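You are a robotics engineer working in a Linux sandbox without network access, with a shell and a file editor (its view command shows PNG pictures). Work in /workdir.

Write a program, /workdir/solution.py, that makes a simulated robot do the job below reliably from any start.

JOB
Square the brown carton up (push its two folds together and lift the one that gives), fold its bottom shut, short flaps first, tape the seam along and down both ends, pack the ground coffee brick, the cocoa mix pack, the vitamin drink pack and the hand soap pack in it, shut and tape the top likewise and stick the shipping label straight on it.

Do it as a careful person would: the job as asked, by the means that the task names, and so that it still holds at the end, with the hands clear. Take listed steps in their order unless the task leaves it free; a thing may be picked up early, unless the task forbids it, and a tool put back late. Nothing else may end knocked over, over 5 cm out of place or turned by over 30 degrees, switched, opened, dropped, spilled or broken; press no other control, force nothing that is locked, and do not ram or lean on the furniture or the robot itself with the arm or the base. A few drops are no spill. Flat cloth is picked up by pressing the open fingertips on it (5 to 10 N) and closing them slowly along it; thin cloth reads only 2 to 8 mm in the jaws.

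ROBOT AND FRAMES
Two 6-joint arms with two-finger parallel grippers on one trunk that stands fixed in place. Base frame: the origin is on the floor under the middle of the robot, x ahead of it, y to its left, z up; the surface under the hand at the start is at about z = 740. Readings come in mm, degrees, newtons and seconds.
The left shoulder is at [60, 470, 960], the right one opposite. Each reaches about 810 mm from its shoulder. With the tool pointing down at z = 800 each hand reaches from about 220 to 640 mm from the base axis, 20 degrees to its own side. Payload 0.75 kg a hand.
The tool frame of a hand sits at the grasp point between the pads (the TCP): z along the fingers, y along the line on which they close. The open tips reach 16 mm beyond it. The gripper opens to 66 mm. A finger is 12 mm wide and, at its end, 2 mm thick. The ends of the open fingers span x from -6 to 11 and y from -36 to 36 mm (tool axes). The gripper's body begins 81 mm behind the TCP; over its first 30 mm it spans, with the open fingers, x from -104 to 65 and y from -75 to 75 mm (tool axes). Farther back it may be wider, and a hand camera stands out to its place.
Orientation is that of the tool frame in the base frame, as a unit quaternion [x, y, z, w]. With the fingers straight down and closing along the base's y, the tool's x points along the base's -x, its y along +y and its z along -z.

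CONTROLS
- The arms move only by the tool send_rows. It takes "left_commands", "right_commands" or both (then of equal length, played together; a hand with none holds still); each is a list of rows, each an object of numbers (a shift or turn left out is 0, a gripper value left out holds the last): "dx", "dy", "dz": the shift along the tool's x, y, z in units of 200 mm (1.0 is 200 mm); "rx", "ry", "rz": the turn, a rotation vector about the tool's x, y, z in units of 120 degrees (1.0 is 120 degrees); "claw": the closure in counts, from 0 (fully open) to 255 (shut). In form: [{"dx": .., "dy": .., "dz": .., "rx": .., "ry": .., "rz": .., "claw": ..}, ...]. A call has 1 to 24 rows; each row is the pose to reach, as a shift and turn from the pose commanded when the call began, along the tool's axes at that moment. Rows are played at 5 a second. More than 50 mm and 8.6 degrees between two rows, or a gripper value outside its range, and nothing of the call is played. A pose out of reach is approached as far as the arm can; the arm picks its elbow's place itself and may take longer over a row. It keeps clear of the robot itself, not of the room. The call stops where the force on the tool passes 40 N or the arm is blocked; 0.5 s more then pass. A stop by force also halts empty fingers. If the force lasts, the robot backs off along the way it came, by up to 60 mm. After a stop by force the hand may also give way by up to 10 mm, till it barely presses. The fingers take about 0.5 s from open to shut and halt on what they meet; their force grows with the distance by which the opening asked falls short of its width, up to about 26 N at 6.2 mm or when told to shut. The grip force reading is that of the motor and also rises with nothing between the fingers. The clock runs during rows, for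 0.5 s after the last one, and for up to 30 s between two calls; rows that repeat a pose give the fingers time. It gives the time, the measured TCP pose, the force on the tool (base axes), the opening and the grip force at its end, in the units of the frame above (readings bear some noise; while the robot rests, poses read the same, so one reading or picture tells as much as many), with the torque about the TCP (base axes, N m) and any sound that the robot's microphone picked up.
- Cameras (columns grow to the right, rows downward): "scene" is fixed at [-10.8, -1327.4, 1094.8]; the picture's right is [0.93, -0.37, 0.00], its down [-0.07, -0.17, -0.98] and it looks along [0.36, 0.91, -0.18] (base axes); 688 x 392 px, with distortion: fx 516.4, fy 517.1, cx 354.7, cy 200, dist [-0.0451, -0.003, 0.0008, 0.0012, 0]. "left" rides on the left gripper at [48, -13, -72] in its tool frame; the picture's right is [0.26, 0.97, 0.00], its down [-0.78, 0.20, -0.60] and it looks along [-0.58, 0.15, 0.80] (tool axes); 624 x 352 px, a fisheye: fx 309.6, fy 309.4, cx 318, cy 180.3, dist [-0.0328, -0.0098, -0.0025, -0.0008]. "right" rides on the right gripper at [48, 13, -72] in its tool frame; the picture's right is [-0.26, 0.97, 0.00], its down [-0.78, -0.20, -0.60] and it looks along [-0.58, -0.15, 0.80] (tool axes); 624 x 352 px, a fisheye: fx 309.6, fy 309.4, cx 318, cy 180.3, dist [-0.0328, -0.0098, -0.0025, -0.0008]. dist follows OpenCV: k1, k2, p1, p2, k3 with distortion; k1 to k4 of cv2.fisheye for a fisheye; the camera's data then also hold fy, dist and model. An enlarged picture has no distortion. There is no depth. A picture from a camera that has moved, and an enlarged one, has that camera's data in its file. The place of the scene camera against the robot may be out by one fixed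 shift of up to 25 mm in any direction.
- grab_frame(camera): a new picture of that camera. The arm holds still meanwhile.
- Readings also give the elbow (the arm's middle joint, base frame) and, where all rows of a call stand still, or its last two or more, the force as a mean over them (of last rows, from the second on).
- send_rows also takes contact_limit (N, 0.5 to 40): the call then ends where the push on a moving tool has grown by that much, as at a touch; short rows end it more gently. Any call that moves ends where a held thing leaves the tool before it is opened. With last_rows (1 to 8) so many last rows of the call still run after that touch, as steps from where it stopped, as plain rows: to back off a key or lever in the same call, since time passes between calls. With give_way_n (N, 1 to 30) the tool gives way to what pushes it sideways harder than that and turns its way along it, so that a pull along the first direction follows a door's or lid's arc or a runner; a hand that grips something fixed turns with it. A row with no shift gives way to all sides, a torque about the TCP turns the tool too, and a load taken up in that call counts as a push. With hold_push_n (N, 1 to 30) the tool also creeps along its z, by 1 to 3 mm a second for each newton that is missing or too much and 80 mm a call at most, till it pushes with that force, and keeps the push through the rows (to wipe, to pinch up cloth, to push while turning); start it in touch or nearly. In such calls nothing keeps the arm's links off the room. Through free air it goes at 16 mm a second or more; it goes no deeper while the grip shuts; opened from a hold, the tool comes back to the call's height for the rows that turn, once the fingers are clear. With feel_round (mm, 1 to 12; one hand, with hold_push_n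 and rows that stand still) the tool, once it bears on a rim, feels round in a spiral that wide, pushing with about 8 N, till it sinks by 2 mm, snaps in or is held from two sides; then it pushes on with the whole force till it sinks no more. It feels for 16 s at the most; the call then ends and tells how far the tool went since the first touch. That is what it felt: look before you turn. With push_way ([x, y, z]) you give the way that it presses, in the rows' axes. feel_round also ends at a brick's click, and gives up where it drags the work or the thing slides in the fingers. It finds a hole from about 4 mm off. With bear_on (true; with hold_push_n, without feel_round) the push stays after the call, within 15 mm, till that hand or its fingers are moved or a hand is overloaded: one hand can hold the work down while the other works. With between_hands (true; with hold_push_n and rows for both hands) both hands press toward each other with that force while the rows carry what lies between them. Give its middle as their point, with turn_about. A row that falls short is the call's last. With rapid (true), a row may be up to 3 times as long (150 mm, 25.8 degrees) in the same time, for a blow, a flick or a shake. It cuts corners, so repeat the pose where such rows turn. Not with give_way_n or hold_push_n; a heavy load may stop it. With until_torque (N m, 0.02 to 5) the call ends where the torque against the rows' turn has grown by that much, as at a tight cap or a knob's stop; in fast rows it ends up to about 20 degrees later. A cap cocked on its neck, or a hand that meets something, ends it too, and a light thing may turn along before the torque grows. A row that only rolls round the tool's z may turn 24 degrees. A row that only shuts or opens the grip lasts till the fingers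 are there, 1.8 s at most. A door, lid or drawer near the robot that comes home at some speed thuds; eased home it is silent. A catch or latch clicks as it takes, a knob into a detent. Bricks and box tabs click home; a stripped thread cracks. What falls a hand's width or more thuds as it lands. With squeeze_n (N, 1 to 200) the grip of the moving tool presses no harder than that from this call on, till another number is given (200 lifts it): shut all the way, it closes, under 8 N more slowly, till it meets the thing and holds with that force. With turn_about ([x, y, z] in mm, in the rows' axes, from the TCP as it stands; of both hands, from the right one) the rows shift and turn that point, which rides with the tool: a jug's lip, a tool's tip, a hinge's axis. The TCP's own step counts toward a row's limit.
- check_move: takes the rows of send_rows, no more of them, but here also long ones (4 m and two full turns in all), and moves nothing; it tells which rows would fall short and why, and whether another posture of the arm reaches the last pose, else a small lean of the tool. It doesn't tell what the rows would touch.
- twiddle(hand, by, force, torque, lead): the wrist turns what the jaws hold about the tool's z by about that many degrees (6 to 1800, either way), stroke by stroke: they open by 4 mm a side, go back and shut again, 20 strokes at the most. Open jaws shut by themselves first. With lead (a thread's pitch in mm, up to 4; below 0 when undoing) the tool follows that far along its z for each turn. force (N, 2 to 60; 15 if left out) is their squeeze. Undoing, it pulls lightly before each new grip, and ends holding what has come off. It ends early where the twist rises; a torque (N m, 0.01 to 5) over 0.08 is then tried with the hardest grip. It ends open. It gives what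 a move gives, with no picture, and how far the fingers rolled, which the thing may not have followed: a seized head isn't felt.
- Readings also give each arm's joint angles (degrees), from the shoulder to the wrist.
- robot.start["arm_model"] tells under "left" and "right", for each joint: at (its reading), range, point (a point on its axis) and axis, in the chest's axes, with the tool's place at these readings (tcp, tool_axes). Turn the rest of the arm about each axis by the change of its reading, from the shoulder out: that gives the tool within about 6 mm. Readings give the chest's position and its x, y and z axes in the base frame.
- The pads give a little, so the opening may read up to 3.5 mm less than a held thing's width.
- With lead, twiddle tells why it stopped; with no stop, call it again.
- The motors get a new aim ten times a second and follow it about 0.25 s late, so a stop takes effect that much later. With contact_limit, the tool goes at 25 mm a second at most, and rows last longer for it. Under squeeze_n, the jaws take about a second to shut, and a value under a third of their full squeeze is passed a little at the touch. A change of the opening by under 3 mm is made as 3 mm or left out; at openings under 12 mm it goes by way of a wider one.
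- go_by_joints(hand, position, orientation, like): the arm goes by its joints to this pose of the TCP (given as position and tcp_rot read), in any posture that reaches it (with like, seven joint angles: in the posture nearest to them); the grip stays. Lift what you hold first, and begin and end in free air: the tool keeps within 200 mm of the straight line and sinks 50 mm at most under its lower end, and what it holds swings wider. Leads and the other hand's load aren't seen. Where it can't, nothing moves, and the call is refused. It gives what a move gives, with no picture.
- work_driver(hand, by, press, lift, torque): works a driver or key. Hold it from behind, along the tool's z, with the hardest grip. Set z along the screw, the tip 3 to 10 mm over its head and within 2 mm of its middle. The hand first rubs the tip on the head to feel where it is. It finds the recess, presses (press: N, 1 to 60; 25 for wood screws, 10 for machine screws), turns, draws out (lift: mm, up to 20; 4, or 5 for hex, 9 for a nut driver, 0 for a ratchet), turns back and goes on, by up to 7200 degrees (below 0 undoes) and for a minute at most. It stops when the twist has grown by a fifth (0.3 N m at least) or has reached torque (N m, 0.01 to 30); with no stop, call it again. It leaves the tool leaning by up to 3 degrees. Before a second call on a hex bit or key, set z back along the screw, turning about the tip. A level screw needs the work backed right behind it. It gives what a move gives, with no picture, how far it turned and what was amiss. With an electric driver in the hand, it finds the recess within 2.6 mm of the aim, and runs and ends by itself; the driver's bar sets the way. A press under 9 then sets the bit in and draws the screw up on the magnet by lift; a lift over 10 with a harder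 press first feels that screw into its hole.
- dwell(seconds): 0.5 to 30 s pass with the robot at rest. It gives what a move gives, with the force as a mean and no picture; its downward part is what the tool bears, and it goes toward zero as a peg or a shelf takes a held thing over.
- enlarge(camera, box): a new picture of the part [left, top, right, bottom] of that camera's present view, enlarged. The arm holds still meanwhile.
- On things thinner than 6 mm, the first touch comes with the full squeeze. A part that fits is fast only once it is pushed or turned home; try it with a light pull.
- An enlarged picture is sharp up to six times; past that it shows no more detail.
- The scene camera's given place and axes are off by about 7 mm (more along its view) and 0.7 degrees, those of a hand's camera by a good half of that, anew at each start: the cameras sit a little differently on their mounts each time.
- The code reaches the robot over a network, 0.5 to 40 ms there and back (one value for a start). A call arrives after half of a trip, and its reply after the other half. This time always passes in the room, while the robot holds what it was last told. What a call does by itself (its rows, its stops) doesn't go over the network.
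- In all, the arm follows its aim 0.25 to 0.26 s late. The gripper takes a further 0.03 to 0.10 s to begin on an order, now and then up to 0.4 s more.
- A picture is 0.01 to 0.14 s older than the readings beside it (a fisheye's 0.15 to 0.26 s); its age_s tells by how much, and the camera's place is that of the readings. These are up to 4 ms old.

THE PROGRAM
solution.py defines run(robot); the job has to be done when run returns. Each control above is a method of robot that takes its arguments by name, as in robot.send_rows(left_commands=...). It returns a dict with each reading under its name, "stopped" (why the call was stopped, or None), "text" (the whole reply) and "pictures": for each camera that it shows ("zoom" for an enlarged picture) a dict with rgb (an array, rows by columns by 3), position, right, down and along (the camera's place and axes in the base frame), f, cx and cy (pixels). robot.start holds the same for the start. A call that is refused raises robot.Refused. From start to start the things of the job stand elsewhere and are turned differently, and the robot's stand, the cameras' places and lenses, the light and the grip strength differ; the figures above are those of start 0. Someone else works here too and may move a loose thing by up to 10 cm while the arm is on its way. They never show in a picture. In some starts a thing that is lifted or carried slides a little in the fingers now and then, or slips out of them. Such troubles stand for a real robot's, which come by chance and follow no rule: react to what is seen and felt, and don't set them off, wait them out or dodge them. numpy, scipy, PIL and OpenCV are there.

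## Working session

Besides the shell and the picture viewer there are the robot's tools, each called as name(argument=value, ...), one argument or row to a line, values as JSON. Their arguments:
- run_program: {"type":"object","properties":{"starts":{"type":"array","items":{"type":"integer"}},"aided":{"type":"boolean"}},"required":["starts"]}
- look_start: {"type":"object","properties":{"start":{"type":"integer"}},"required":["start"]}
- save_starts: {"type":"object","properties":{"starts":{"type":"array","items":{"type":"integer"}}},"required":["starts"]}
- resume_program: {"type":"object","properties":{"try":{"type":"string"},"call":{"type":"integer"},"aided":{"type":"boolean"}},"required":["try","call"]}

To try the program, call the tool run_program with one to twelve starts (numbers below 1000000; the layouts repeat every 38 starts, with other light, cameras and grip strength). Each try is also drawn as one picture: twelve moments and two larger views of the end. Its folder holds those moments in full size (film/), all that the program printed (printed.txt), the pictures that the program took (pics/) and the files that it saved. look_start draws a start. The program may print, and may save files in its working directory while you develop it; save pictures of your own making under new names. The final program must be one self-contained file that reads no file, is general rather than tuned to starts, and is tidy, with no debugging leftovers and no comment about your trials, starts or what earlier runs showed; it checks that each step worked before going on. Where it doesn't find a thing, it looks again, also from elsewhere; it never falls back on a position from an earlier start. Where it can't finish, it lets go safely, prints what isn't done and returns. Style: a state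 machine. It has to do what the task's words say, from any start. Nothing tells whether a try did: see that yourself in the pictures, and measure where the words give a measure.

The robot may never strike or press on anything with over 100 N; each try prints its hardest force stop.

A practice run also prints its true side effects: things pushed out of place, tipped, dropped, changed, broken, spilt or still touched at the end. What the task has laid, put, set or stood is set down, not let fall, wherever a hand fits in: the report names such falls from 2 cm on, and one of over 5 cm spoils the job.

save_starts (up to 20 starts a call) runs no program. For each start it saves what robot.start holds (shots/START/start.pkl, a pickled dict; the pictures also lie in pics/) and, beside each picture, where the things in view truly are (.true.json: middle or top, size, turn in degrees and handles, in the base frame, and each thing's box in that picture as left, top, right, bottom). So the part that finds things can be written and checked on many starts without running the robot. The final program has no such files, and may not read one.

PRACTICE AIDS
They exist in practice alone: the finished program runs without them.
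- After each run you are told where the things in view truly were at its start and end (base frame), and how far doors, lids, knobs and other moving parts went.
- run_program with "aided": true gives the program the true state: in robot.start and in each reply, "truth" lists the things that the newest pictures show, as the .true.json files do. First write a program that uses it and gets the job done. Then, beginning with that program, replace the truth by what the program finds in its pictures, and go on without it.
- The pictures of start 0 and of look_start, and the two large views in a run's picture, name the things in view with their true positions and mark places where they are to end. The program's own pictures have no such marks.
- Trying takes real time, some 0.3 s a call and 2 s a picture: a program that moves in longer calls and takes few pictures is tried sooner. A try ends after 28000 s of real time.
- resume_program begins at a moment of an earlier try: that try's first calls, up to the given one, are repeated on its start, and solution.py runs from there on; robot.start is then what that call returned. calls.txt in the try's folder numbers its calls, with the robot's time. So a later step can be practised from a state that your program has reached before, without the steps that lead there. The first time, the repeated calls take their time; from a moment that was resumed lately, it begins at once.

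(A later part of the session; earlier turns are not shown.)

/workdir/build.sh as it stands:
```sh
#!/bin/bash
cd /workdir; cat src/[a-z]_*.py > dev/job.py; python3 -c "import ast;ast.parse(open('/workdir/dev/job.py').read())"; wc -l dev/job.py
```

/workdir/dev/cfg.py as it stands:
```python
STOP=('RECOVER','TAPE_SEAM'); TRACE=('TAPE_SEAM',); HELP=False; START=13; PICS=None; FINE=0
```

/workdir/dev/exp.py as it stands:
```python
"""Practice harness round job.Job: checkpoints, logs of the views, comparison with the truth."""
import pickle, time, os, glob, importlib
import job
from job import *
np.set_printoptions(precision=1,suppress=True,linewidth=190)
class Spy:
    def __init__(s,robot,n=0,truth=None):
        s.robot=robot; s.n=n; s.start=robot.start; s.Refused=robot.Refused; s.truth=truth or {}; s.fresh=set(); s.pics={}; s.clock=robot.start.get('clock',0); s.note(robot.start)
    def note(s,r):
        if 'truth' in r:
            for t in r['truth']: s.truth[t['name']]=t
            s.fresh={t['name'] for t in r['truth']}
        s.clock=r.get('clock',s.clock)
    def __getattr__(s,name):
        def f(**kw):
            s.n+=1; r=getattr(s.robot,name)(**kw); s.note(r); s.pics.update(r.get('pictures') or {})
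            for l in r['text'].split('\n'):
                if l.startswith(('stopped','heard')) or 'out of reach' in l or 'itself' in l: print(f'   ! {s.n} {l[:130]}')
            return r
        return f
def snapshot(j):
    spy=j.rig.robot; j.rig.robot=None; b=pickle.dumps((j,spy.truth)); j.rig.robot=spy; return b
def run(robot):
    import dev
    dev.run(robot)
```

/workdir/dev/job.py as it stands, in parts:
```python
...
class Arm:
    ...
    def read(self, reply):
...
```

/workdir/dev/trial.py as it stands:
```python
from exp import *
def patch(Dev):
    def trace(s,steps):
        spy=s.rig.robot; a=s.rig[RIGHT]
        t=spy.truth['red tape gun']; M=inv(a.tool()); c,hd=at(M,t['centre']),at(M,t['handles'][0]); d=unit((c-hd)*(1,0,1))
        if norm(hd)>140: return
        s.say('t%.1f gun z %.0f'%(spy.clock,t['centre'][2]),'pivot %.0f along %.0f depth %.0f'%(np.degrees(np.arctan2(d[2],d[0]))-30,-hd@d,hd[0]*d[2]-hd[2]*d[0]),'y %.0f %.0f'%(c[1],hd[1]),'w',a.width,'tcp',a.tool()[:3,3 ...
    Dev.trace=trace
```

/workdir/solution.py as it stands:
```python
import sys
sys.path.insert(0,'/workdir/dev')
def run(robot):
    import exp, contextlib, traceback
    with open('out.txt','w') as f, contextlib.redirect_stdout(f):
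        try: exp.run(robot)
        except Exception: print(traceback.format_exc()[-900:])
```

```bash
cd /workdir && cat src/h_skills.py
```

```text
# ---------------------------------------------------------------------------------------------
# Handling
# ---------------------------------------------------------------------------------------------

class Worker(Planner):
    """The pieces of handwork that the job is made of."""

    def withdraw(self, sides, back=25, up=30, step=15):
        """Takes hands off what they touch."""
        for side in sides:
            self.rig[side].exert()
        self.rig.move({side: reachable(side, shift(backed(self.rig[side].goal(), back), up * Z)) for side in sides}, step)

    def free_hand(self, side):
        """After trouble: takes a hand out of the work. It keeps only a pack, the gun or the label."""
        arm = self.rig[side]
        held = arm.held
        arm.exert()
        if held and arm.width < held.thing.grasp[0]:
            held.release()
        elif held and held.thing is self.carton:
            self.rig.move({side: shift(arm.goal(), (TABLE - skin(held.boxes(), 500)[:, 2].min()) * Z)}, 10)
            held.release()
        if not arm.held:
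            self.rig.grip(side, arm.width + 20, 3, squeeze_n=FULL_SQUEEZE)
        if clearance(skin(arm.boxes()), self.obstacles()[1:] + self.rig[other(side)].boxes()) < 40 or arm.goal()[2, 3] < TABLE + 80:
            self.withdraw([side], *((0, 110) if arm.held else (55, 30)), step=10)

    def drag(self, options, force):
        """Presses the shut fingers on something and slides it along, each hand by the handiest of its ways."""
        rig = self.rig
        ways = {side: self.approach(side, [[shift(way[0], 25 * Z)] + way for way in options[side]], SHUT)[1:]
                for side in options}
        rig.settle(*ways)
        rig.move({side: way[0] for side, way in ways.items()}, 9)
        for side in ways:
            rig[side].exert(-force * Z, EDGE)
        rig.stay(ways)
        rig.move({side: way[1:] for side, way in ways.items()}, 13)
        self.withdraw(ways, 0, 35)

    def nudge(self, pack):
        side, way = self.nudge_plan(pack)
        self.rest(other(side))
        self.drag({side: [way]}, 6)
        pack.values[:2] += (way[1] - way[0])[:2, 3]
        pack.sure = False
        if side == RIGHT:
            self.rest(RIGHT)

    def take(self, thing, grip):
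        """Picks a pack or the gun up. Returns False if it no longer lies where it was seen."""
        rig, side, last = self.rig, thing.hand, thing.values.copy()
        self.approach(side, [[backed(thing.frame() @ grip, 50), thing.frame() @ grip]], thing.opening)
        thing.sure = False
        if self.measure(thing, self.look(side), (14, 8, 4, 3)) < FITS or norm(thing.values - last) > 12:
            thing.values = last
            return False
        M = thing.frame() @ grip
        rig.move({side: backed(M, 27)}, 15)
        rig.settle(side)
        rig.move({side: M}, 9)
        miss = at(inv(rig[side].tool()), M[:3, 3]) * (1, 0, 1)
        rig.grip(side, SHUT, squeeze_n=thing.squeeze)
        if not rig[side].grasps(thing):
            raise Trouble(f"the {thing.name} is not in the jaws")
        rig[side].held = Held(thing, rig[side], pose(miss) @ inv(grip))
        rig.move({side: reachable(side, shift(M, thing.hover * Z))}, 10)
        return True

    def take_gun(self):
        """Picks the gun up. Jaws that are set askew turn it into line as they shut."""
        grip = self.gun_grip(self.gun.frame())
        if self.take(self.gun, grip):
            held = self.rig[RIGHT].held
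            held.taken = held.taken @ grip @ inv(GUN_GRIP)

    def gun_sits_well(self):
        """Whether the gun still sits in the jaws as it was taken. If not, notes how far it has slid."""
        along, down = handle_slide(self.look(RIGHT)[0])
        print("   slide", round(along), round(down)) #DEV
        if along < 20 and down < 8:
            return True
        self.rig[RIGHT].held.taken = inv(GUN_GRIP) @ pose((along, 0, -down))
        return False

    def check_hold(self):
        """Measures how far the pack in the left hand has slid."""
        held = self.rig[LEFT].held
        self.rig.settle(LEFT)
        if self.measure(held, self.look(LEFT), (12, 7, 4, 3)) < FITS:
            held.values[:] = 0

    def set_down(self, thing, M):
        """Lowers a thing in the hand till its frame is at M, and lets go of it."""
        rig, side = self.rig, thing.hand
        held = rig[side].held
        self.approach(side, [[reachable(side, shift(held.hand_for(M), thing.hover * Z)), held.hand_for(M)]], step=28)
        if thing in self.packs:
            self.check_hold()
        rig.move({side: shift(held.hand_for(M), 15 * Z)}, 15)
        rig.settle(side)
        rig.move({side: shift(held.hand_for(M), -Z)}, 6)
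        held.release()
        rig.grip(side, thing.opening, 3, squeeze_n=FULL_SQUEEZE)
        self.withdraw([side], 50, 0)

    def meet_folds(self, wall, higher):
        """Brings the fingertips to the lying carton's two folds. At a flat one, the table tells the height."""
        rig, carton = self.rig, self.carton

        def hands(gap, height=0.0):
            return {LEFT: shift(fixed_fold_stop(carton, wall, gap), height * Z),
                    RIGHT: shift(rising_fold_push(carton, wall, gap), height * Z)}

        for side in SIDES:
            later = [M for hand, M in squaring_ways(carton) if hand == side]
            self.approach(side, [[hands(16, 30)[side], hands(0)[side]] + later[1:]], SHUT)
        rig.move(hands(10, 7), 12)
        rig.settle(*SIDES)
        if carton.stance == "flat":
            for side in SIDES:
                rig[side].exert(-3 * Z, EDGE)
            rig.move({LEFT: hands(6)[LEFT], RIGHT: hands(6, -4.5)[RIGHT]}, 4)
            higher += rig[RIGHT].lag()[2] - 1.5
            rig[RIGHT].exert()
            rig.move({RIGHT: hands(5, higher)[RIGHT]}, 3)
            rig.settle(RIGHT, within=0.8, along=Z)
        rig.move({LEFT: hands(0)[LEFT], RIGHT: hands(0, higher)[RIGHT]}, 3)

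    def push_open(self, first):
        """Pushes the folds together and lifts the one that gives, till the walls stand upright."""
        rig, carton = self.rig, self.carton

        def squeeze(wall, share=1.0):
            push = share * np.interp(wall, (7, 14, 25, 45, 90), (16, 13, 9, 5, 3)) * carton.frame()[:3, 0]
            rig[LEFT].exert(push - np.interp(wall, (25, 62), (3, 0)) * Z, EDGE)
            rig[RIGHT].exert(-push - np.interp(wall, (45, 90), (0, 8)) * Z, EDGE)

        def apart():
            return norm(at(rig[LEFT].tool(), EDGE) - at(rig[RIGHT].tool(), EDGE))

        def go(*walls, step=7):
            rig.move({LEFT: [fixed_fold_stop(carton, wall) for wall in walls],
                      RIGHT: [rising_fold_push(carton, wall) for wall in walls]}, step)

        for share in (0.5, 1):
            squeeze(first, share)
            rig.stay(SIDES, 2)
        before = apart()
        for wall in (wall for wall in (7, 14, 25, 35, 45, 54, 62, 69, 75, 83, 90) if wall > first + 3):
            squeeze(wall)
            go(wall)
            if wall == 35 and first < 10 and apart() > before - 7:
                go(20, 4, step=12)
                raise Trouble("the carton did not open")
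        carton.stance, carton.values[Carton.WALL] = "tube", 90

    def lean_over(self):
        """Leans the walls over as far as they go, so that they spring back to about square."""
        rig, carton = self.rig, self.carton
        rig[LEFT].exert()
        rig[RIGHT].exert(-10 * Z - 2 * carton.frame()[:3, 0], EDGE)
        rig.move({LEFT: fixed_fold_stop(carton, 90, 35), RIGHT: rising_fold_push(carton, 96)}, 12)
        self.rest(LEFT)
        rig.move({RIGHT: [rising_fold_push(carton, wall) for wall in (105, 115, 125, 137)]}, 11)
        rig[RIGHT].exert(-4 * Z, EDGE)
        rig.move({RIGHT: [rising_fold_push(carton, wall) for wall in (125, 112, 100, 90)]}, 11)
        rig[RIGHT].exert()
        rig.move({RIGHT: [shift(rising_fold_push(carton, 85, gap), up * Z) for gap, up in ((3, 4), (14, 14), (30, 45))]}, 7)
        carton.values[Carton.WALL] = 84

    def pinch(self, poses):
        """Shuts the jaws on flaps, and moves the hands to where the flaps lie flat in the jaws."""
        self.rig.stay(poses, 2, dict.fromkeys(poses, SHUT), squeeze_n=FULL_SQUEEZE)
        self.rig.move(poses, 7)
        for side in poses:
            if not self.rig[side].grasps(self.carton):
                raise Trouble(f"the {side} hand has no flap in its jaws")

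    def quarter_turn(self):
        """Lifts the lying tube by its upper bottom flap, and stands it on its top flaps."""
        rig, carton, arm = self.rig, self.carton, self.rig[RIGHT]
        standing = self.landing()
        self.rest(LEFT)
        for rise in (55, 125):
            ways = [quarter_turn_way(carton, standing, lean, rise) for lean in (20, 10, 30)]
            outline = at(inv(ways[0][-1]), skin(standing.boxes(), 40))
            if min(clearance(at(M, outline), self.obstacles(carton)[2:], 30) for M in ways[0][5:-1]) > 20:
                break
        way = self.approach(RIGHT, ways, 50)
        end = way[-1]
        rig.move({RIGHT: way[1:3]}, 12)
        self.pinch({RIGHT: way[3]})
        carton.stance, carton.values = standing.stance, standing.values
        arm.held = Held(carton, arm, inv(end) @ carton.frame())
        rig.move({RIGHT: way[4]}, 12)
        rig.move({RIGHT: way[5:-1] + [shift(end, 45 * Z)]}, 24, 5)
        rig.settle(RIGHT)
        rig.move({RIGHT: [shift(end, 15 * Z), shift(end, 2 * Z)]}, 7)
        rig.grip(RIGHT, 44, 3)
        arm.held = None
        self.withdraw([RIGHT], 60, 0)

    def spread_at(self, spot):
        """Takes the standing carton by both long flaps, draws it to a spot, trues it up and spreads those flaps."""
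        rig, carton = self.rig, self.carton
        stages = [carton.moved(carton.values[:3] + share * (spot - carton.values[:3])) for share in np.linspace(0, 1, 5)]
        if carton.stance == "upturned":
            stages += [carton.moved(spot, wall=wall) for wall in (90 + 10 * np.sign(90 - carton.values[Carton.WALL]), 90)]
        ways = {}
        for side in SIDES:
            angle = min(carton.values[Carton.LONG_FLAP[side]], -14)
            ways[side] = [long_flap_pinch(carton, side)] + [long_flap_pinch(stage, side, angle) for stage in stages]
            ways[side] += [long_flap_pinch(stages[-1], side, spread) for spread in (-45, -60, -75, -55, -36)]
            self.approach(side, [[backed(ways[side][0], 50)] + ways[side]], 44)
        rig.settle(*SIDES)
        rig.move({side: way[0] for side, way in ways.items()}, 12)
        self.pinch({side: way[1] for side, way in ways.items()})
        rig.move({side: way[2:] for side, way in ways.items()}, 12)
        carton.values = np.r_[stages[-1].values[:Carton.LEFT_FLAP], -35, -35]
        rig.stay(SIDES, 3, dict.fromkeys(SIDES, 40))
        self.withdraw(SIDES, 55, 0)

    def fold_short(self, flap):
        """Bends a short flap inward in the jaws, then presses it well past level so that it stays low."""
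        rig, carton, arm = self.rig, self.carton, self.rig[RIGHT]
        first = max(carton.values[flap], 8)
        start = short_flap_pinch(carton, flap, carton.values[flap])
        bends = [short_flap_pinch(carton, flap, angle) for angle in np.linspace(first, 60, 4)]
        stages = np.array([(60, 57, 13), (60, 54, 13), (62, 49, 17), (66, 43, 23), (71, 37, 30), (77, 31, 37), (83, 25, 43),
                           (89, 19, 47), (95, 14, 50), (102, 10, 50), (110, 7, 50), (117, 5, 50), (124, 5, 50), (124, 5, 50)])
        presses = [short_flap_press(carton, flap, *stage) for stage in stages]
        leaves = [shift(short_flap_press(carton, flap, bend, 5, 50), up * Z) for bend, up in ((100, 10), (90, 105))]
        self.approach(RIGHT, [[backed(start, 45), start] + bends + presses], 60)
        rig.move({RIGHT: start}, 12)
        self.pinch({RIGHT: bends[0]})
        rig.move({RIGHT: bends[1:]}, 8)
        arm.exert(-3 * Z, END)
        rig.play({RIGHT: arm.follow(presses, arm.goal_q)}, {RIGHT: list(stages[:, 2])})
        arm.exert()
        rig.move({RIGHT: leaves}, 15)
        carton.values[flap] = 75

    def fold_long(self, side):
        """Pushes a long flap down from outside, and keeps it down."""
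        rig, carton, flap = self.rig, self.carton, Carton.LONG_FLAP[side]
        outward = SIGN[side] * carton.mouth()[:3, 1]
        way = [long_flap_push(carton, side, angle) for angle in np.linspace(carton.values[flap] - 6, 90, 9)]
        self.approach(side, [[shift(way[0], 30 * outward)] + way], SHUT)
        rig.move({side: way[:-3]}, 8)
        rig[side].exert(-4 * Z - 3 * outward, END)
        rig.move({side: way[-3:-1]}, 6)
        rig[side].exert(-9 * Z, END)
        rig.move({side: way[-1]}, 5)
        print("   lag", side, rig[side].lag().round()) #DEV
        if rig[side].lag()[2] > 14:
            raise Trouble(f"the {side} long flap does not go down")
        carton.values[flap] = 90

    def hold_shorts(self):
        rig, carton = self.rig, self.carton
        way = self.approach(LEFT, [short_flaps_hold(carton)], OPEN)
        rig.move({LEFT: way[1]}, 14)
        for force, M in ((4, way[2]), (8, way[3])):
            rig[LEFT].exert(-force * Z, END)
            rig.move({LEFT: M}, 6)
        carton.values[[Carton.FAR, Carton.NEAR]] = 95

    def span_seam(self):
        """The left hand holds both long flaps down."""
        rig, carton = self.rig, self.carton
        way = self.approach(LEFT, [[seam_span(carton, height) for height in (75, 55, 3)]], OPEN)
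        rig.move({LEFT: way[1]}, 12)
        rig[LEFT].exert(-14 * Z, END)
        rig.move({LEFT: way[2]}, 7)
        print("   lag span", rig[LEFT].lag().round()) #DEV
        if rig[LEFT].lag()[2] > 12:
            raise Trouble("the long flaps do not go down")
        carton.values[Carton.FAR:] = 90

    def leave_flap(self, side):
        self.rig[side].exert()
        aside = (15 if side == LEFT else -70) * self.carton.mouth()[:3, 1]
        self.rig.move({side: shift(self.rig[side].goal(), aside + 75 * Z)}, 14)

    def roll(self, push, *places, step=8):
        """Moves the gun's roller through places (along, height, tilt) while it presses (along, up)."""
        arm, mouth = self.rig[RIGHT], self.carton.mouth()
        arm.exert(mouth[:3, :3] @ vec(push[0], 0, push[1]), arm.held.in_tool()[:3, 3])
        self.rig.move({RIGHT: [arm.held.hand_for(gun_at(self.carton, *place)) for place in places]}, step, 3)

    def aim_gun(self, place):
        """The gun pivots in the jaws. The left camera shows how far the roller is off the seam by that."""
        rig, held = self.rig, self.rig[RIGHT].held
        across = np.arange(-80.0, 81)
        band = np.stack(np.meshgrid(np.arange(-16, 5, 4), [-9], across, indexing="ij"), -1).reshape(6, -1, 3)
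        for _ in range(5):
            self.roll((0, 0), place, step=10)
            rig.settle(RIGHT, within=3)
            view = self.look(LEFT)[0]
            profile = sample(view.tint("tape"), view.project(at(held.frame(), band))).mean(0)
            match = np.convolve(profile, np.repeat((-1, 1, -1), (8, 48, 8)) / 48, "same")
            aside = across[match.argmax()] if match.max() > 0.3 else 0
            print("   aim", aside) #DEV
            held.values[4] += math.degrees(aside / norm(GUN_GRIP[:3, 3]))
            if match.max() > 0.5 and abs(aside) < 6:
                return
        raise Trouble("the gun's roller is not to be seen")

    def tape_far_end(self):
        """Draws the tape up the far wall and onto the flaps, which the left hand holds down."""
        rig, carton, held = self.rig, self.carton, self.rig[RIGHT].held
        twin = carton.changed(carton.values)
        self.measure(twin, self.look(LEFT), (20, 12, 7, 4, 3), plain=0.5)
        carton.values[:3] = twin.values[:3]
        held.values[4] = -8
        self.approach(RIGHT, [[held.hand_for(gun_at(carton, *place)) for place in TAPE_WAY]], step=24)
        if not self.gun_sits_well():
            raise Trouble("the gun has slid in the jaws")
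        self.aim_gun(TAPE_WAY[0])
        self.roll((0, 0), *TAPE_WAY[1:3], step=15)
        rig.settle(RIGHT, within=3)
        self.roll((-4, 0), (114, -48, 85), (94, -48, 94), step=6)
        self.roll((-4, 1), (94, -8, 94), step=5)
        self.roll((-2, 1), (112, 8, 86), TAPE_WAY[3], step=6)
        self.aim_gun((104, 36, 82))
        self.land_gun(103, 82)
        self.roll((-1, -4), (102, 11, 82), (65, 10, 81), step=6)
        self.note_roller_on_top()

    def note_roller_on_top(self):
        """The gun creeps along the jaws. Where its roller bears on the flaps, the hand's height tells how far."""
        held = self.rig[RIGHT].held
        held.taken = held.taken @ pose((at(inv(self.carton.mouth()), held.frame()[:3, 3])[2] - ROLLER) * X)

    def land_gun(self, along, tilt):
        """Lowers the roller in steps till it bears on the flaps."""
        arm = self.rig[RIGHT]
        free = arm.lag()[2]
        for height in range(30, 5, -6):
            self.roll((0, 0), (along, height, tilt))
            if arm.lag()[2] > free + 4:
                return self.note_roller_on_top()

    def tape_near_end(self):
        """The left hand steps aside. The roller goes over the near edge, presses it, and goes down the wall."""
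        rig, carton = self.rig, self.carton
        self.withdraw([LEFT], 25, 25)
        way = self.approach(LEFT, [[side_hold(carton, 30), side_hold(carton, 3)]], SHUT)
        rig[LEFT].exert(-14 * Z, END)
        rig.move({LEFT: way[1]}, 7)
        lowest = at(carton.mouth(), (-125, 0, -50))
        tilt = np.clip(math.degrees(math.atan2(PLATFORM[1] - lowest[2], lowest[0] - PLATFORM[0])), 27, 40)
        self.roll((-1, -4), (0, 9, 77), (-112, 9, 68), step=10)
        self.roll((-1, -2), (-128, 9, 66), step=4)
        self.roll((0, 0), (-142, 6, 62), (-140, -5, 42), step=7)
        self.roll((4, 0), (-121, -5, 40), step=6)
        self.roll((0, 0), (-138, -5, 40), (-138, -11, tilt), step=8)
        self.roll((6, 0), (-118, -11, tilt), step=6)
        self.roll((6, -1), (-118, -46, tilt), step=4)
        self.roll((4, 0), (-124, -50, 58), step=5)
        self.roll((0, 0), (-140, -35, 58), (-150, 80, 50), step=15)
        self.withdraw([LEFT], 40, 30)

    def half_turn(self):
        """Both hands press on the long walls, lift the carton, roll it over and set it on its taped bottom."""
        rig, carton = self.rig, self.carton
        spot = self.turning_spot()
        turned = carton.moved(spot, "upright", 180 - carton.values[Carton.WALL], [0] * 4)
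        ways = {side: half_turn_way(carton, side)[:4] + half_turn_way(carton.moved(spot), side)[3:] for side in SIDES}

        def go(first, last, step):
            rig.move({side: way[first:last] for side, way in ways.items()}, step, 4.5)

        for side in SIDES:
            self.approach(side, [ways[side]], OPEN)
        go(1, 2, 10)
        rig.settle(*SIDES)
        for side in SIDES:
            rig[side].exert(-10 * SIGN[side] * carton.mouth()[:3, 1], TIP)
        go(2, 3, 2)
        go(3, -3, 10)
        go(-3, -2, 6)
        carton.stance, carton.values = turned.stance, turned.values
        for side in SIDES:
            rig[side].exert()
        go(-2, None, 10)

    def stow(self, pack):
        """Lowers the pack in the left hand into the carton, and lets go of it close over the floor."""
        rig, arm = self.rig, self.rig[LEFT]
        held = arm.held
        self.approach(LEFT, [packing_way(self.carton, pack, inv(held.in_tool()))], step=28)
        self.check_hold()
        way = packing_way(self.carton, pack, inv(held.in_tool()))
        rig.move({LEFT: way[1]}, 14)
        rig.settle(LEFT)
        rig.move({LEFT: way[2:]}, 9)
        held.release()
        pack.floor = TABLE + Carton.FLOOR
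        rig.grip(LEFT, pack.size[1] + 7, 3, squeeze_n=FULL_SQUEEZE)
        rig.move({LEFT: [backed(way[-1], 25)] + way[1::-1]}, 14)

    def peel_label(self):
        rig, arm, feeder = self.rig, self.rig[LEFT], self.feeder
        grip = self.peeling_grip()
        way = self.approach(LEFT, [peeling_way(feeder, grip)], 40)
        rig.move({LEFT: way[1]}, 9)
        rig.settle(LEFT)
        rig.move({LEFT: way[2]}, 6)
        miss = at(inv(arm.tool()), way[2][:3, 3]) * (1, 0, 1)
        rig.grip(LEFT, SHUT, 3, squeeze_n=FULL_SQUEEZE)
        rig.move({LEFT: way[3:]}, 7)
        feeder.has_label = False
        arm.held = Held(Label(feeder.label_place(), (14, 6)), arm, pose(miss) @ inv(grip))

    def lay_label(self):
        """Lays the label down. The right hand holds it while the finger under it is drawn out."""
        rig, arm, place = self.rig, self.rig[LEFT], self.carton.label_place()
        arm.held.values *= (1, 0, 1, 0, 1, 0)
        way = sticking_way(self.carton, inv(arm.held.in_tool()))
        rig.move({LEFT: way[0]}, 10)
        rig.settle(LEFT)
        rig.move({LEFT: way[1:-1]}, 8)
        rig.settle(LEFT)
        rig.move({LEFT: way[-1]}, 4)
        arm.held = None
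        self.dab_label([(30, 0)], 10)
        leaves = [shift(way[-1], place[:3, :3] @ vec(along, 0, up)) for along, up in ((-2, 7), (-30, 9), (-50, 25), (-70, 70))]
        rig.move({LEFT: leaves[0]}, 3, openings={LEFT: 14})
        rig.move({LEFT: leaves[1]}, 4)
        rig.move({LEFT: leaves[2:]}, 10)

    def dab_label(self, points, force):
        """The right hand presses on points of the label, one after the other, and stays on the last."""
        rig, place = self.rig, self.carton.label_place()
        presses = [label_press(place, *point) for point in points]
        if not rig[RIGHT].forces:
            self.approach(RIGHT, [[shift(presses[0], 30 * Z)] + presses], SHUT)
        for M in presses:
            rig[RIGHT].exert()
            rig.move({RIGHT: [shift(rig[RIGHT].goal(), 16 * Z), shift(M, 16 * Z), M]}, 12)
            rig[RIGHT].exert(-force * Z, EDGE)
            rig.stay([RIGHT], 2)
```

```bash
cd /workdir && echo "STOP=('TURN_OVER','CLEAR_WAY_X'); TRACE=(); HELP=False; START=13; PICS=None; FINE=0" > dev/cfg.py && : > dev/trial.py && ./build.sh && ls runs/110_start13/ck | sed -n 10,40p | tr '\n' ' '; echo; ls runs/110_start17/ck | tail -22 | tr '\n' ' '
```

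```text
2761 dev/job.py
0128_SLIDE_CARTON_t228.pkl 0131_SQUARE_UP_t231.pkl 0157_CHECK_SQUARE_t276.pkl 0163_STAND_UP_t284.pkl 0174_CHECK_SQUARE_t315.pkl 0180_SPREAD_FLAPS_t321.pkl 0199_FOLD_SHORT_FLAPS_t351.pkl 0212_FOLD_SHORT_FLAPS_t372.pkl 0225_FOLD_SHORT_FLAPS_t394.pkl 0231_FOLD_LONG_FLAPS_t402.pkl 0252_FETCH_GUN_t460.pkl 0269_TAPE_SEAM_t484.pkl 0285_RECOVER_t510.pkl 0292_PUT_GUN_BACK_t522.pkl 0311_RECOVER_t550.pkl 0318_PUT_GUN_BACK_t564.pkl 0337_RECOVER_t592.pkl 0344_PUT_GUN_BACK_t605.pkl 0363_RECOVER_t633.pkl 0370_PUT_GUN_BACK_t646.pkl 0389_RECOVER_t674.pkl 0396_PUT_GUN_BACK_t687.pkl 0415_GIVE_UP_t716.pkl 
0575_FOLD_SHORT_FLAPS_t1011.pkl 0581_FOLD_LONG_FLAPS_t1016.pkl 0601_FETCH_GUN_t1074.pkl 0617_TAPE_SEAM_t1098.pkl 0659_PUT_GUN_BACK_t1173.pkl 0671_CHECK_TAPE_t1197.pkl 0687_CLEAR_WAY_t1224.pkl 0706_CLEAR_WAY_t1250.pkl 0716_FETCH_LABEL_t1262.pkl 0716_RECOVER_t1262.pkl 0722_CLEAR_WAY_t1270.pkl 0732_FETCH_LABEL_t1282.pkl 0732_RECOVER_t1282.pkl 0738_CLEAR_WAY_t1290.pkl 0748_FETCH_LABEL_t1301.pkl 0748_RECOVER_t1301.pkl 0754_CLEAR_WAY_t1309.pkl 0764_FETCH_LABEL_t1321.pkl 0764_RECOVER_t1321.pkl 0770_CLEAR_WAY_t1329.pkl 0780_FETCH_LABEL_t1341.pkl 0780_GIVE_UP_t1341.pkl 
```

resume_program(
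  try="110_start13",
  call=252,
  aided=true,
)

```text
start 13: the program ran to its end; ended at 613 s after 93 calls; force stops 0; side effects: none; picture: runs/113_start13/film.png
truly, at the start (base frame, mm): brown carton middle [380.0, -203.0, 742.0], turned 23.0 degrees; ground coffee brick middle [338.0, 23.0, 760.0], turned 2.0 degrees; brown carton inside top [398.0, -244.0, 818.0], turned 23.0 degrees; cocoa mix pack middle [322.0, 152.0, 758.0], turned -155.0 degrees; vitamin drink pack middle [494.0, 144.0, 755.0], turned 96.0 degrees; hand soap pack middle [437.0, 304.0, 755.0], turned -178.0 degrees; shipping label middle [603.0, 86.0, 815.0], turned -110.0 degrees; brown carton left wall middle [348.0, -216.0, 748.0], turned to 2.0 degrees (shut 90.0, open 0.0); brown carton left bottom flap middle [381.0, -295.0, 748.0], turned to 0.0 degrees (shut 90.0, open 0.0); brown carton front bottom flap middle [415.0, -285.0, 742.0], turned to 0.0 degrees (shut 90.0, open 0.0); brown carton left top flap middle [315.0, -138.0, 748.0], turned to 0.0 degrees (shut 90.0, open 0.0); brown carton back wall middle [518.0, -144.0, 751.0], turned to 178.0 degrees (shut 90.0, open 0.0); brown carton front top flap middle [346.0, -121.0, 742.0], turned to 0.0 degrees (shut 90.0, open 0.0); brown carton back bottom flap middle [553.0, -226.0, 751.0], turned to 0.0 degrees (shut 90.0, open 0.0); brown carton back top flap middle [484.0, -62.0, 751.0], turned to 0.0 degrees (shut 90.0, open 0.0); brown carton right bottom flap middle [584.0, -209.0, 744.0], turned to -0.0 degrees (shut 90.0, open 0.0)
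truly, at the end (base frame, mm): brown carton middle [390.0, 5.0, 866.0], turned 169.0 degrees; ground coffee brick middle [557.0, 357.0, 760.0], turned 1.0 degrees; brown carton inside top [375.0, -70.0, 911.0], turned 169.0 degrees; cocoa mix pack middle [318.0, 359.0, 758.0], turned -179.0 degrees; vitamin drink pack middle [526.0, 210.0, 755.0], turned 98.0 degrees; hand soap pack middle [437.0, 304.0, 755.0], turned -178.0 degrees; shipping label middle [603.0, 86.0, 815.0], turned -110.0 degrees; brown carton right bottom flap middle [299.0, -56.0, 913.0], turned to 90.0 degrees (shut 90.0, open 0.0); brown carton back bottom flap middle [361.0, -107.0, 917.0], turned to 90.1 degrees (shut 90.0, open 0.0); brown carton front bottom flap middle [383.0, -32.0, 917.0], turned to 90.3 degrees (shut 90.0, open 0.0); brown carton right wall middle [262.0, -47.0, 866.0], turned to 87.5 degrees (shut 90.0, open 0.0); brown carton back wall middle [353.0, -144.0, 866.0], turned to 92.5 degrees (shut 90.0, open 0.0); brown carton left bottom flap middle [444.0, -82.0, 913.0], turned to 90.0 degrees (shut 90.0, open 0.0); brown carton right top flap middle [262.0, -47.0, 782.0], turned to -0.0 degrees (shut 90.0, open 0.0); brown carton left wall middle [481.0, -92.0, 866.0], turned to 87.5 degrees (shut 90.0, open 0.0); brown carton back top flap middle [354.0, -143.0, 778.0], turned to 1.4 degrees (shut 90.0, open 0.0)
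truly, parts that move: brown carton left wall turns from 90 (shut) to 0 (open) degrees: 2 at the start, 2 to 87.7 on the way, 87.5 at the end; brown carton left bottom flap turns from 90 (shut) to 0 (open) degrees: 0 at the start, 0 to 90 on the way, 90 at the end; brown carton front bottom flap turns from 90 (shut) to 0 (open) degrees: 0 at the start, 0 to 90.3 on the way, 90.3 at the end; brown carton left top flap turns from 90 (shut) to 0 (open) degrees: 0 at the start, 0 to 0.2 on the way, 0.2 at the end; brown carton back wall turns from 90 (shut) to 0 (open) degrees: 178 at the start, 92.2 to 178 on the way, 92.5 at the end; brown carton front top flap turns from 90 (shut) to 0 (open) degrees: 0 at the start, -5.2 to 0 on the way, -0.9 at the end; brown carton back bottom flap turns from 90 (shut) to 0 (open) degrees: 0 at the start, 0 to 90.3 on the way, 90.1 at the end; brown carton back top flap turns from 90 (shut) to 0 (open) degrees: 0 at the start, 0 to 5.1 on the way, 1.4 at the end
```

resume_program(
  try="110_start17",
  call=687,
  aided=true,
)

```text
start 17: the program ran to its end; ended at 1346 s after 75 calls; force stops 0; side effects: none; picture: runs/114_start17/film.png
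truly, at the start (base frame, mm): brown carton middle [404.0, -144.0, 742.0], turned -105.0 degrees; ground coffee brick middle [481.0, 189.0, 760.0], turned -108.0 degrees; brown carton inside top [361.0, -133.0, 818.0], turned -105.0 degrees; cocoa mix pack middle [291.0, 173.0, 758.0], turned 89.0 degrees; vitamin drink pack middle [412.0, 71.0, 755.0], turned 70.0 degrees; hand soap pack middle [386.0, 225.0, 755.0], turned -101.0 degrees; shipping label middle [611.0, 62.0, 815.0], turned -56.0 degrees; brown carton left bottom flap middle [331.0, -88.0, 748.0], turned to 0.0 degrees (shut 90.0, open 0.0); brown carton front bottom flap middle [318.0, -121.0, 742.0], turned to 0.0 degrees (shut 90.0, open 0.0); brown carton left wall middle [413.0, -110.0, 748.0], turned to 2.0 degrees (shut 90.0, open 0.0); brown carton back bottom flap middle [280.0, -266.0, 751.0], turned to 0.0 degrees (shut 90.0, open 0.0); brown carton back wall middle [366.0, -289.0, 751.0], turned to 178.0 degrees (shut 90.0, open 0.0); brown carton left top flap middle [495.0, -132.0, 748.0], turned to 0.0 degrees (shut 90.0, open 0.0); brown carton front top flap middle [490.0, -167.0, 742.0], turned to 0.0 degrees (shut 90.0, open 0.0); label feeder middle [632.0, 77.0, 777.0], turned -56.0 degrees; brown carton back top flap middle [452.0, -312.0, 751.0], turned to 0.0 degrees (shut 90.0, open 0.0)
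truly, at the end (base frame, mm): brown carton middle [370.0, -64.0, 792.0], turned -20.0 degrees; shipping label middle [364.0, -101.0, 845.0], turned -109.0 degrees; brown carton right top flap middle [416.0, -164.0, 839.0], turned to 90.0 degrees (shut 90.0, open 0.0); brown carton back top flap middle [337.0, -175.0, 843.0], turned to 89.9 degrees (shut 90.0, open 0.0); brown carton back wall middle [324.0, -211.0, 792.0], turned to 92.5 degrees (shut 90.0, open 0.0); red tape gun middle [507.0, -550.0, 769.0], turned 19.0 degrees; brown carton right wall middle [452.0, -175.0, 792.0], turned to 87.5 degrees (shut 90.0, open 0.0); brown carton front top flap middle [357.0, -100.0, 843.0], turned to 90.3 degrees (shut 90.0, open 0.0); brown carton left top flap middle [278.0, -111.0, 839.0], turned to 90.0 degrees (shut 90.0, open 0.0); brown carton left wall middle [242.0, -100.0, 792.0], turned to 87.5 degrees (shut 90.0, open 0.0); brown carton front bottom flap middle [357.0, -100.0, 742.0], turned to 90.0 degrees (shut 90.0, open 0.0)
truly, parts that move: brown carton left bottom flap turns from 90 (shut) to 0 (open) degrees: 0 at the start, 0 to 132 on the way, 89.7 at the end; brown carton front bottom flap turns from 90 (shut) to 0 (open) degrees: 0 at the start, -67.3 to 90.4 on the way, 90 at the end; brown carton left wall turns from 90 (shut) to 0 (open) degrees: 2 at the start, 2 to 135 on the way, 87.5 at the end; brown carton back bottom flap turns from 90 (shut) to 0 (open) degrees: 0 at the start, -66.7 to 90.7 on the way, 90 at the end; brown carton back wall turns from 90 (shut) to 0 (open) degrees: 178 at the start, 45 to 178 on the way, 92.5 at the end; brown carton left top flap turns from 90 (shut) to 0 (open) degrees: 0 at the start, 0 to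 133.4 on the way, 90 at the end; brown carton front top flap turns from 90 (shut) to 0 (open) degrees: 0 at the start, -69.2 to 90.3 on the way, 90.3 at the end; brown carton back top flap turns from 90 (shut) to 0 (open) degrees: 0 at the start, -72 to 90.6 on the way, 89.9 at the end
```

```bash
cd /workdir && cat runs/113_start13/out.txt | cut -c1-170; echo; cat runs/114_start17/out.txt | cut -c1-170
```

```text
0.3 from /workdir/runs/112_start13/ck/0252_FETCH_GUN_t460.pkl
252 t=460 FETCH_GUN
  258 insp 0.61 uptur [367,-72,-11,87,90,90,90,90] err [-2,0,1,-1,0,0,0,0] 
  261 see tape g 65/75 [685,-498,12] by [2,8,2] err[0,5,0]
  264 see tape g 64/94 [685,-497,12] by [0,1,0] err[1,5,0]
   slide 5 -7
271 t=486 TAPE_SEAM
   slide 5 -4
   aim -27.0
   aim 0.0
   ! 288 heard: rip
   ! 289 heard: rip
   ! 290 heard: rip
   aim -1.0
   ! 298 heard: rip
   ! 303 heard: rip, rip, rip
   ! 308 heard: rip
   ! 309 heard: rip
   ! 310 heard: snap
313 t=562 PUT_GUN_BACK
   slide 7 -1
  327 see tape g 68/77 [680,-496,12] by [0,6,2] err[0,6,1]
327 t=587 CHECK_TAPE
  333 insp 0.68 uptur [369,-69,-11,87,90,90,90,90] err [-4,1,0,0,0,0,0,0] 
   gains [19 30 51]
   gains [36 32 34]
   gains [42  9 11 25 34 40 44 46 48 48 45 46]
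   gains [16 17 22 28 34 36 35 34 34 33 31 30]
345 t=613 TURN_OVER

0.3 from /workdir/runs/110_start17/ck/0687_CLEAR_WAY_t1224.pkl
687 t=1224 CLEAR_WAY
  693 insp 0.78 uprig [377,-64,-18,92,90,90,90,90] err [-3,2,0,0,0,0,0,0] 
  697 see label  42/60 [606,65,34] by [-1,0,-1] err[-5,3,0]
705 t=1249 CLEAR_WAY
  711 insp 0.85 uprig [347,-137,-20,92,90,90,90,90] err [-1,1,0,0,0,0,0,0] 
  715 see label  43/60 [607,65,34] by [-1,0,-1] err[-4,3,0]
715 t=1266 FETCH_LABEL
721 t=1280 STICK_LABEL
  728 see shippi 43/44 [-1,-2,0,0,0,2] by [-1,-2,0,0,0,2] err[-2,1,0]
739 t=1310 PRESS_LABEL
  758 insp 0.84 uprig [345,-136,-19,92,90,90,90,90] err [-1,1,1,0,0,0,0,0] 
  761 see shippi 46/46 [362,-100,-19] by [3,-1,0] err[-2,1,0]
The job is done.
```

```bash
cd /workdir && cp solution.py dev/stub.py && cat > final.sh <<'EOF'
#!/bin/bash
# builds the self-contained solution.py
cd /workdir; ./build.sh; grep -v '#DEV' dev/job.py > solution.py; python3 -c "import ast;ast.parse(open('/workdir/solution.py').read())"; wc -l solution.py
EOF
cat > devmode.sh <<'EOF'
#!/bin/bash
cd /workdir; ./build.sh; cp dev/stub.py solution.py
EOF
chmod +x final.sh devmode.sh; grep -n '#DEV' dev/job.py | cut -c1-160; ./final.sh; head -40 solution.py; python3 -m pyflakes solution.py 2>&1 | head; echo "STOP=(); TRACE=(); HELP=False; START=3; PICS=None; FINE=0" > dev/cfg.py
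```

```text
1286:    print("   gains", np.round(np.min(gains, 0) * 100).astype(int)) #DEV
1599:        self.support = on_edges, in_view #DEV
1649:                    self.share = share #DEV
1682:        print("   inside", np.round([25 * sample(view.tint(pack.tint), pixels).sum() / pack.size[0] / pack.size[1] for pack in self.packs], 1)) #DEV
2049:        print("   slide", round(along), round(down)) #DEV
2224:        print("   lag", side, rig[side].lag().round()) #DEV
2245:        print("   lag span", rig[LEFT].lag().round()) #DEV
2273:            print("   aim", aside) #DEV
2478:                if not isinstance(trouble, Trouble): import traceback; print(traceback.format_exc()) #DEV
2761 dev/job.py
2752 solution.py
"""Squares a flat carton, tapes its bottom, packs it, tapes its top and labels it.

The job is a state machine (class Job, at the end). Before it come the geometry, the model of the
things, the arms' motion and the measurements that are made in the hand cameras' pictures.
Lengths are in mm, angles in degrees and forces in N; a pose is a 4 x 4 matrix in the base frame.
"""
import contextlib
import copy
import itertools
import math
from collections import Counter, namedtuple
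from enum import Enum, auto

import cv2
import numpy as np
from scipy.spatial.transform import Rotation

X, Y, Z = np.eye(3)
LEFT, RIGHT = "left", "right"
SIDES = (LEFT, RIGHT)
SIGN = {LEFT: 1, RIGHT: -1}
TABLE = 740.0


class Trouble(Exception):
    """A step did not go as planned."""


# ---------------------------------------------------------------------------------------------
# Geometry
# ---------------------------------------------------------------------------------------------

def vec(*values):
    return np.array(values, float)


def norm(v):
    return float(np.linalg.norm(v))
python3.13: No module named pyflakes
```

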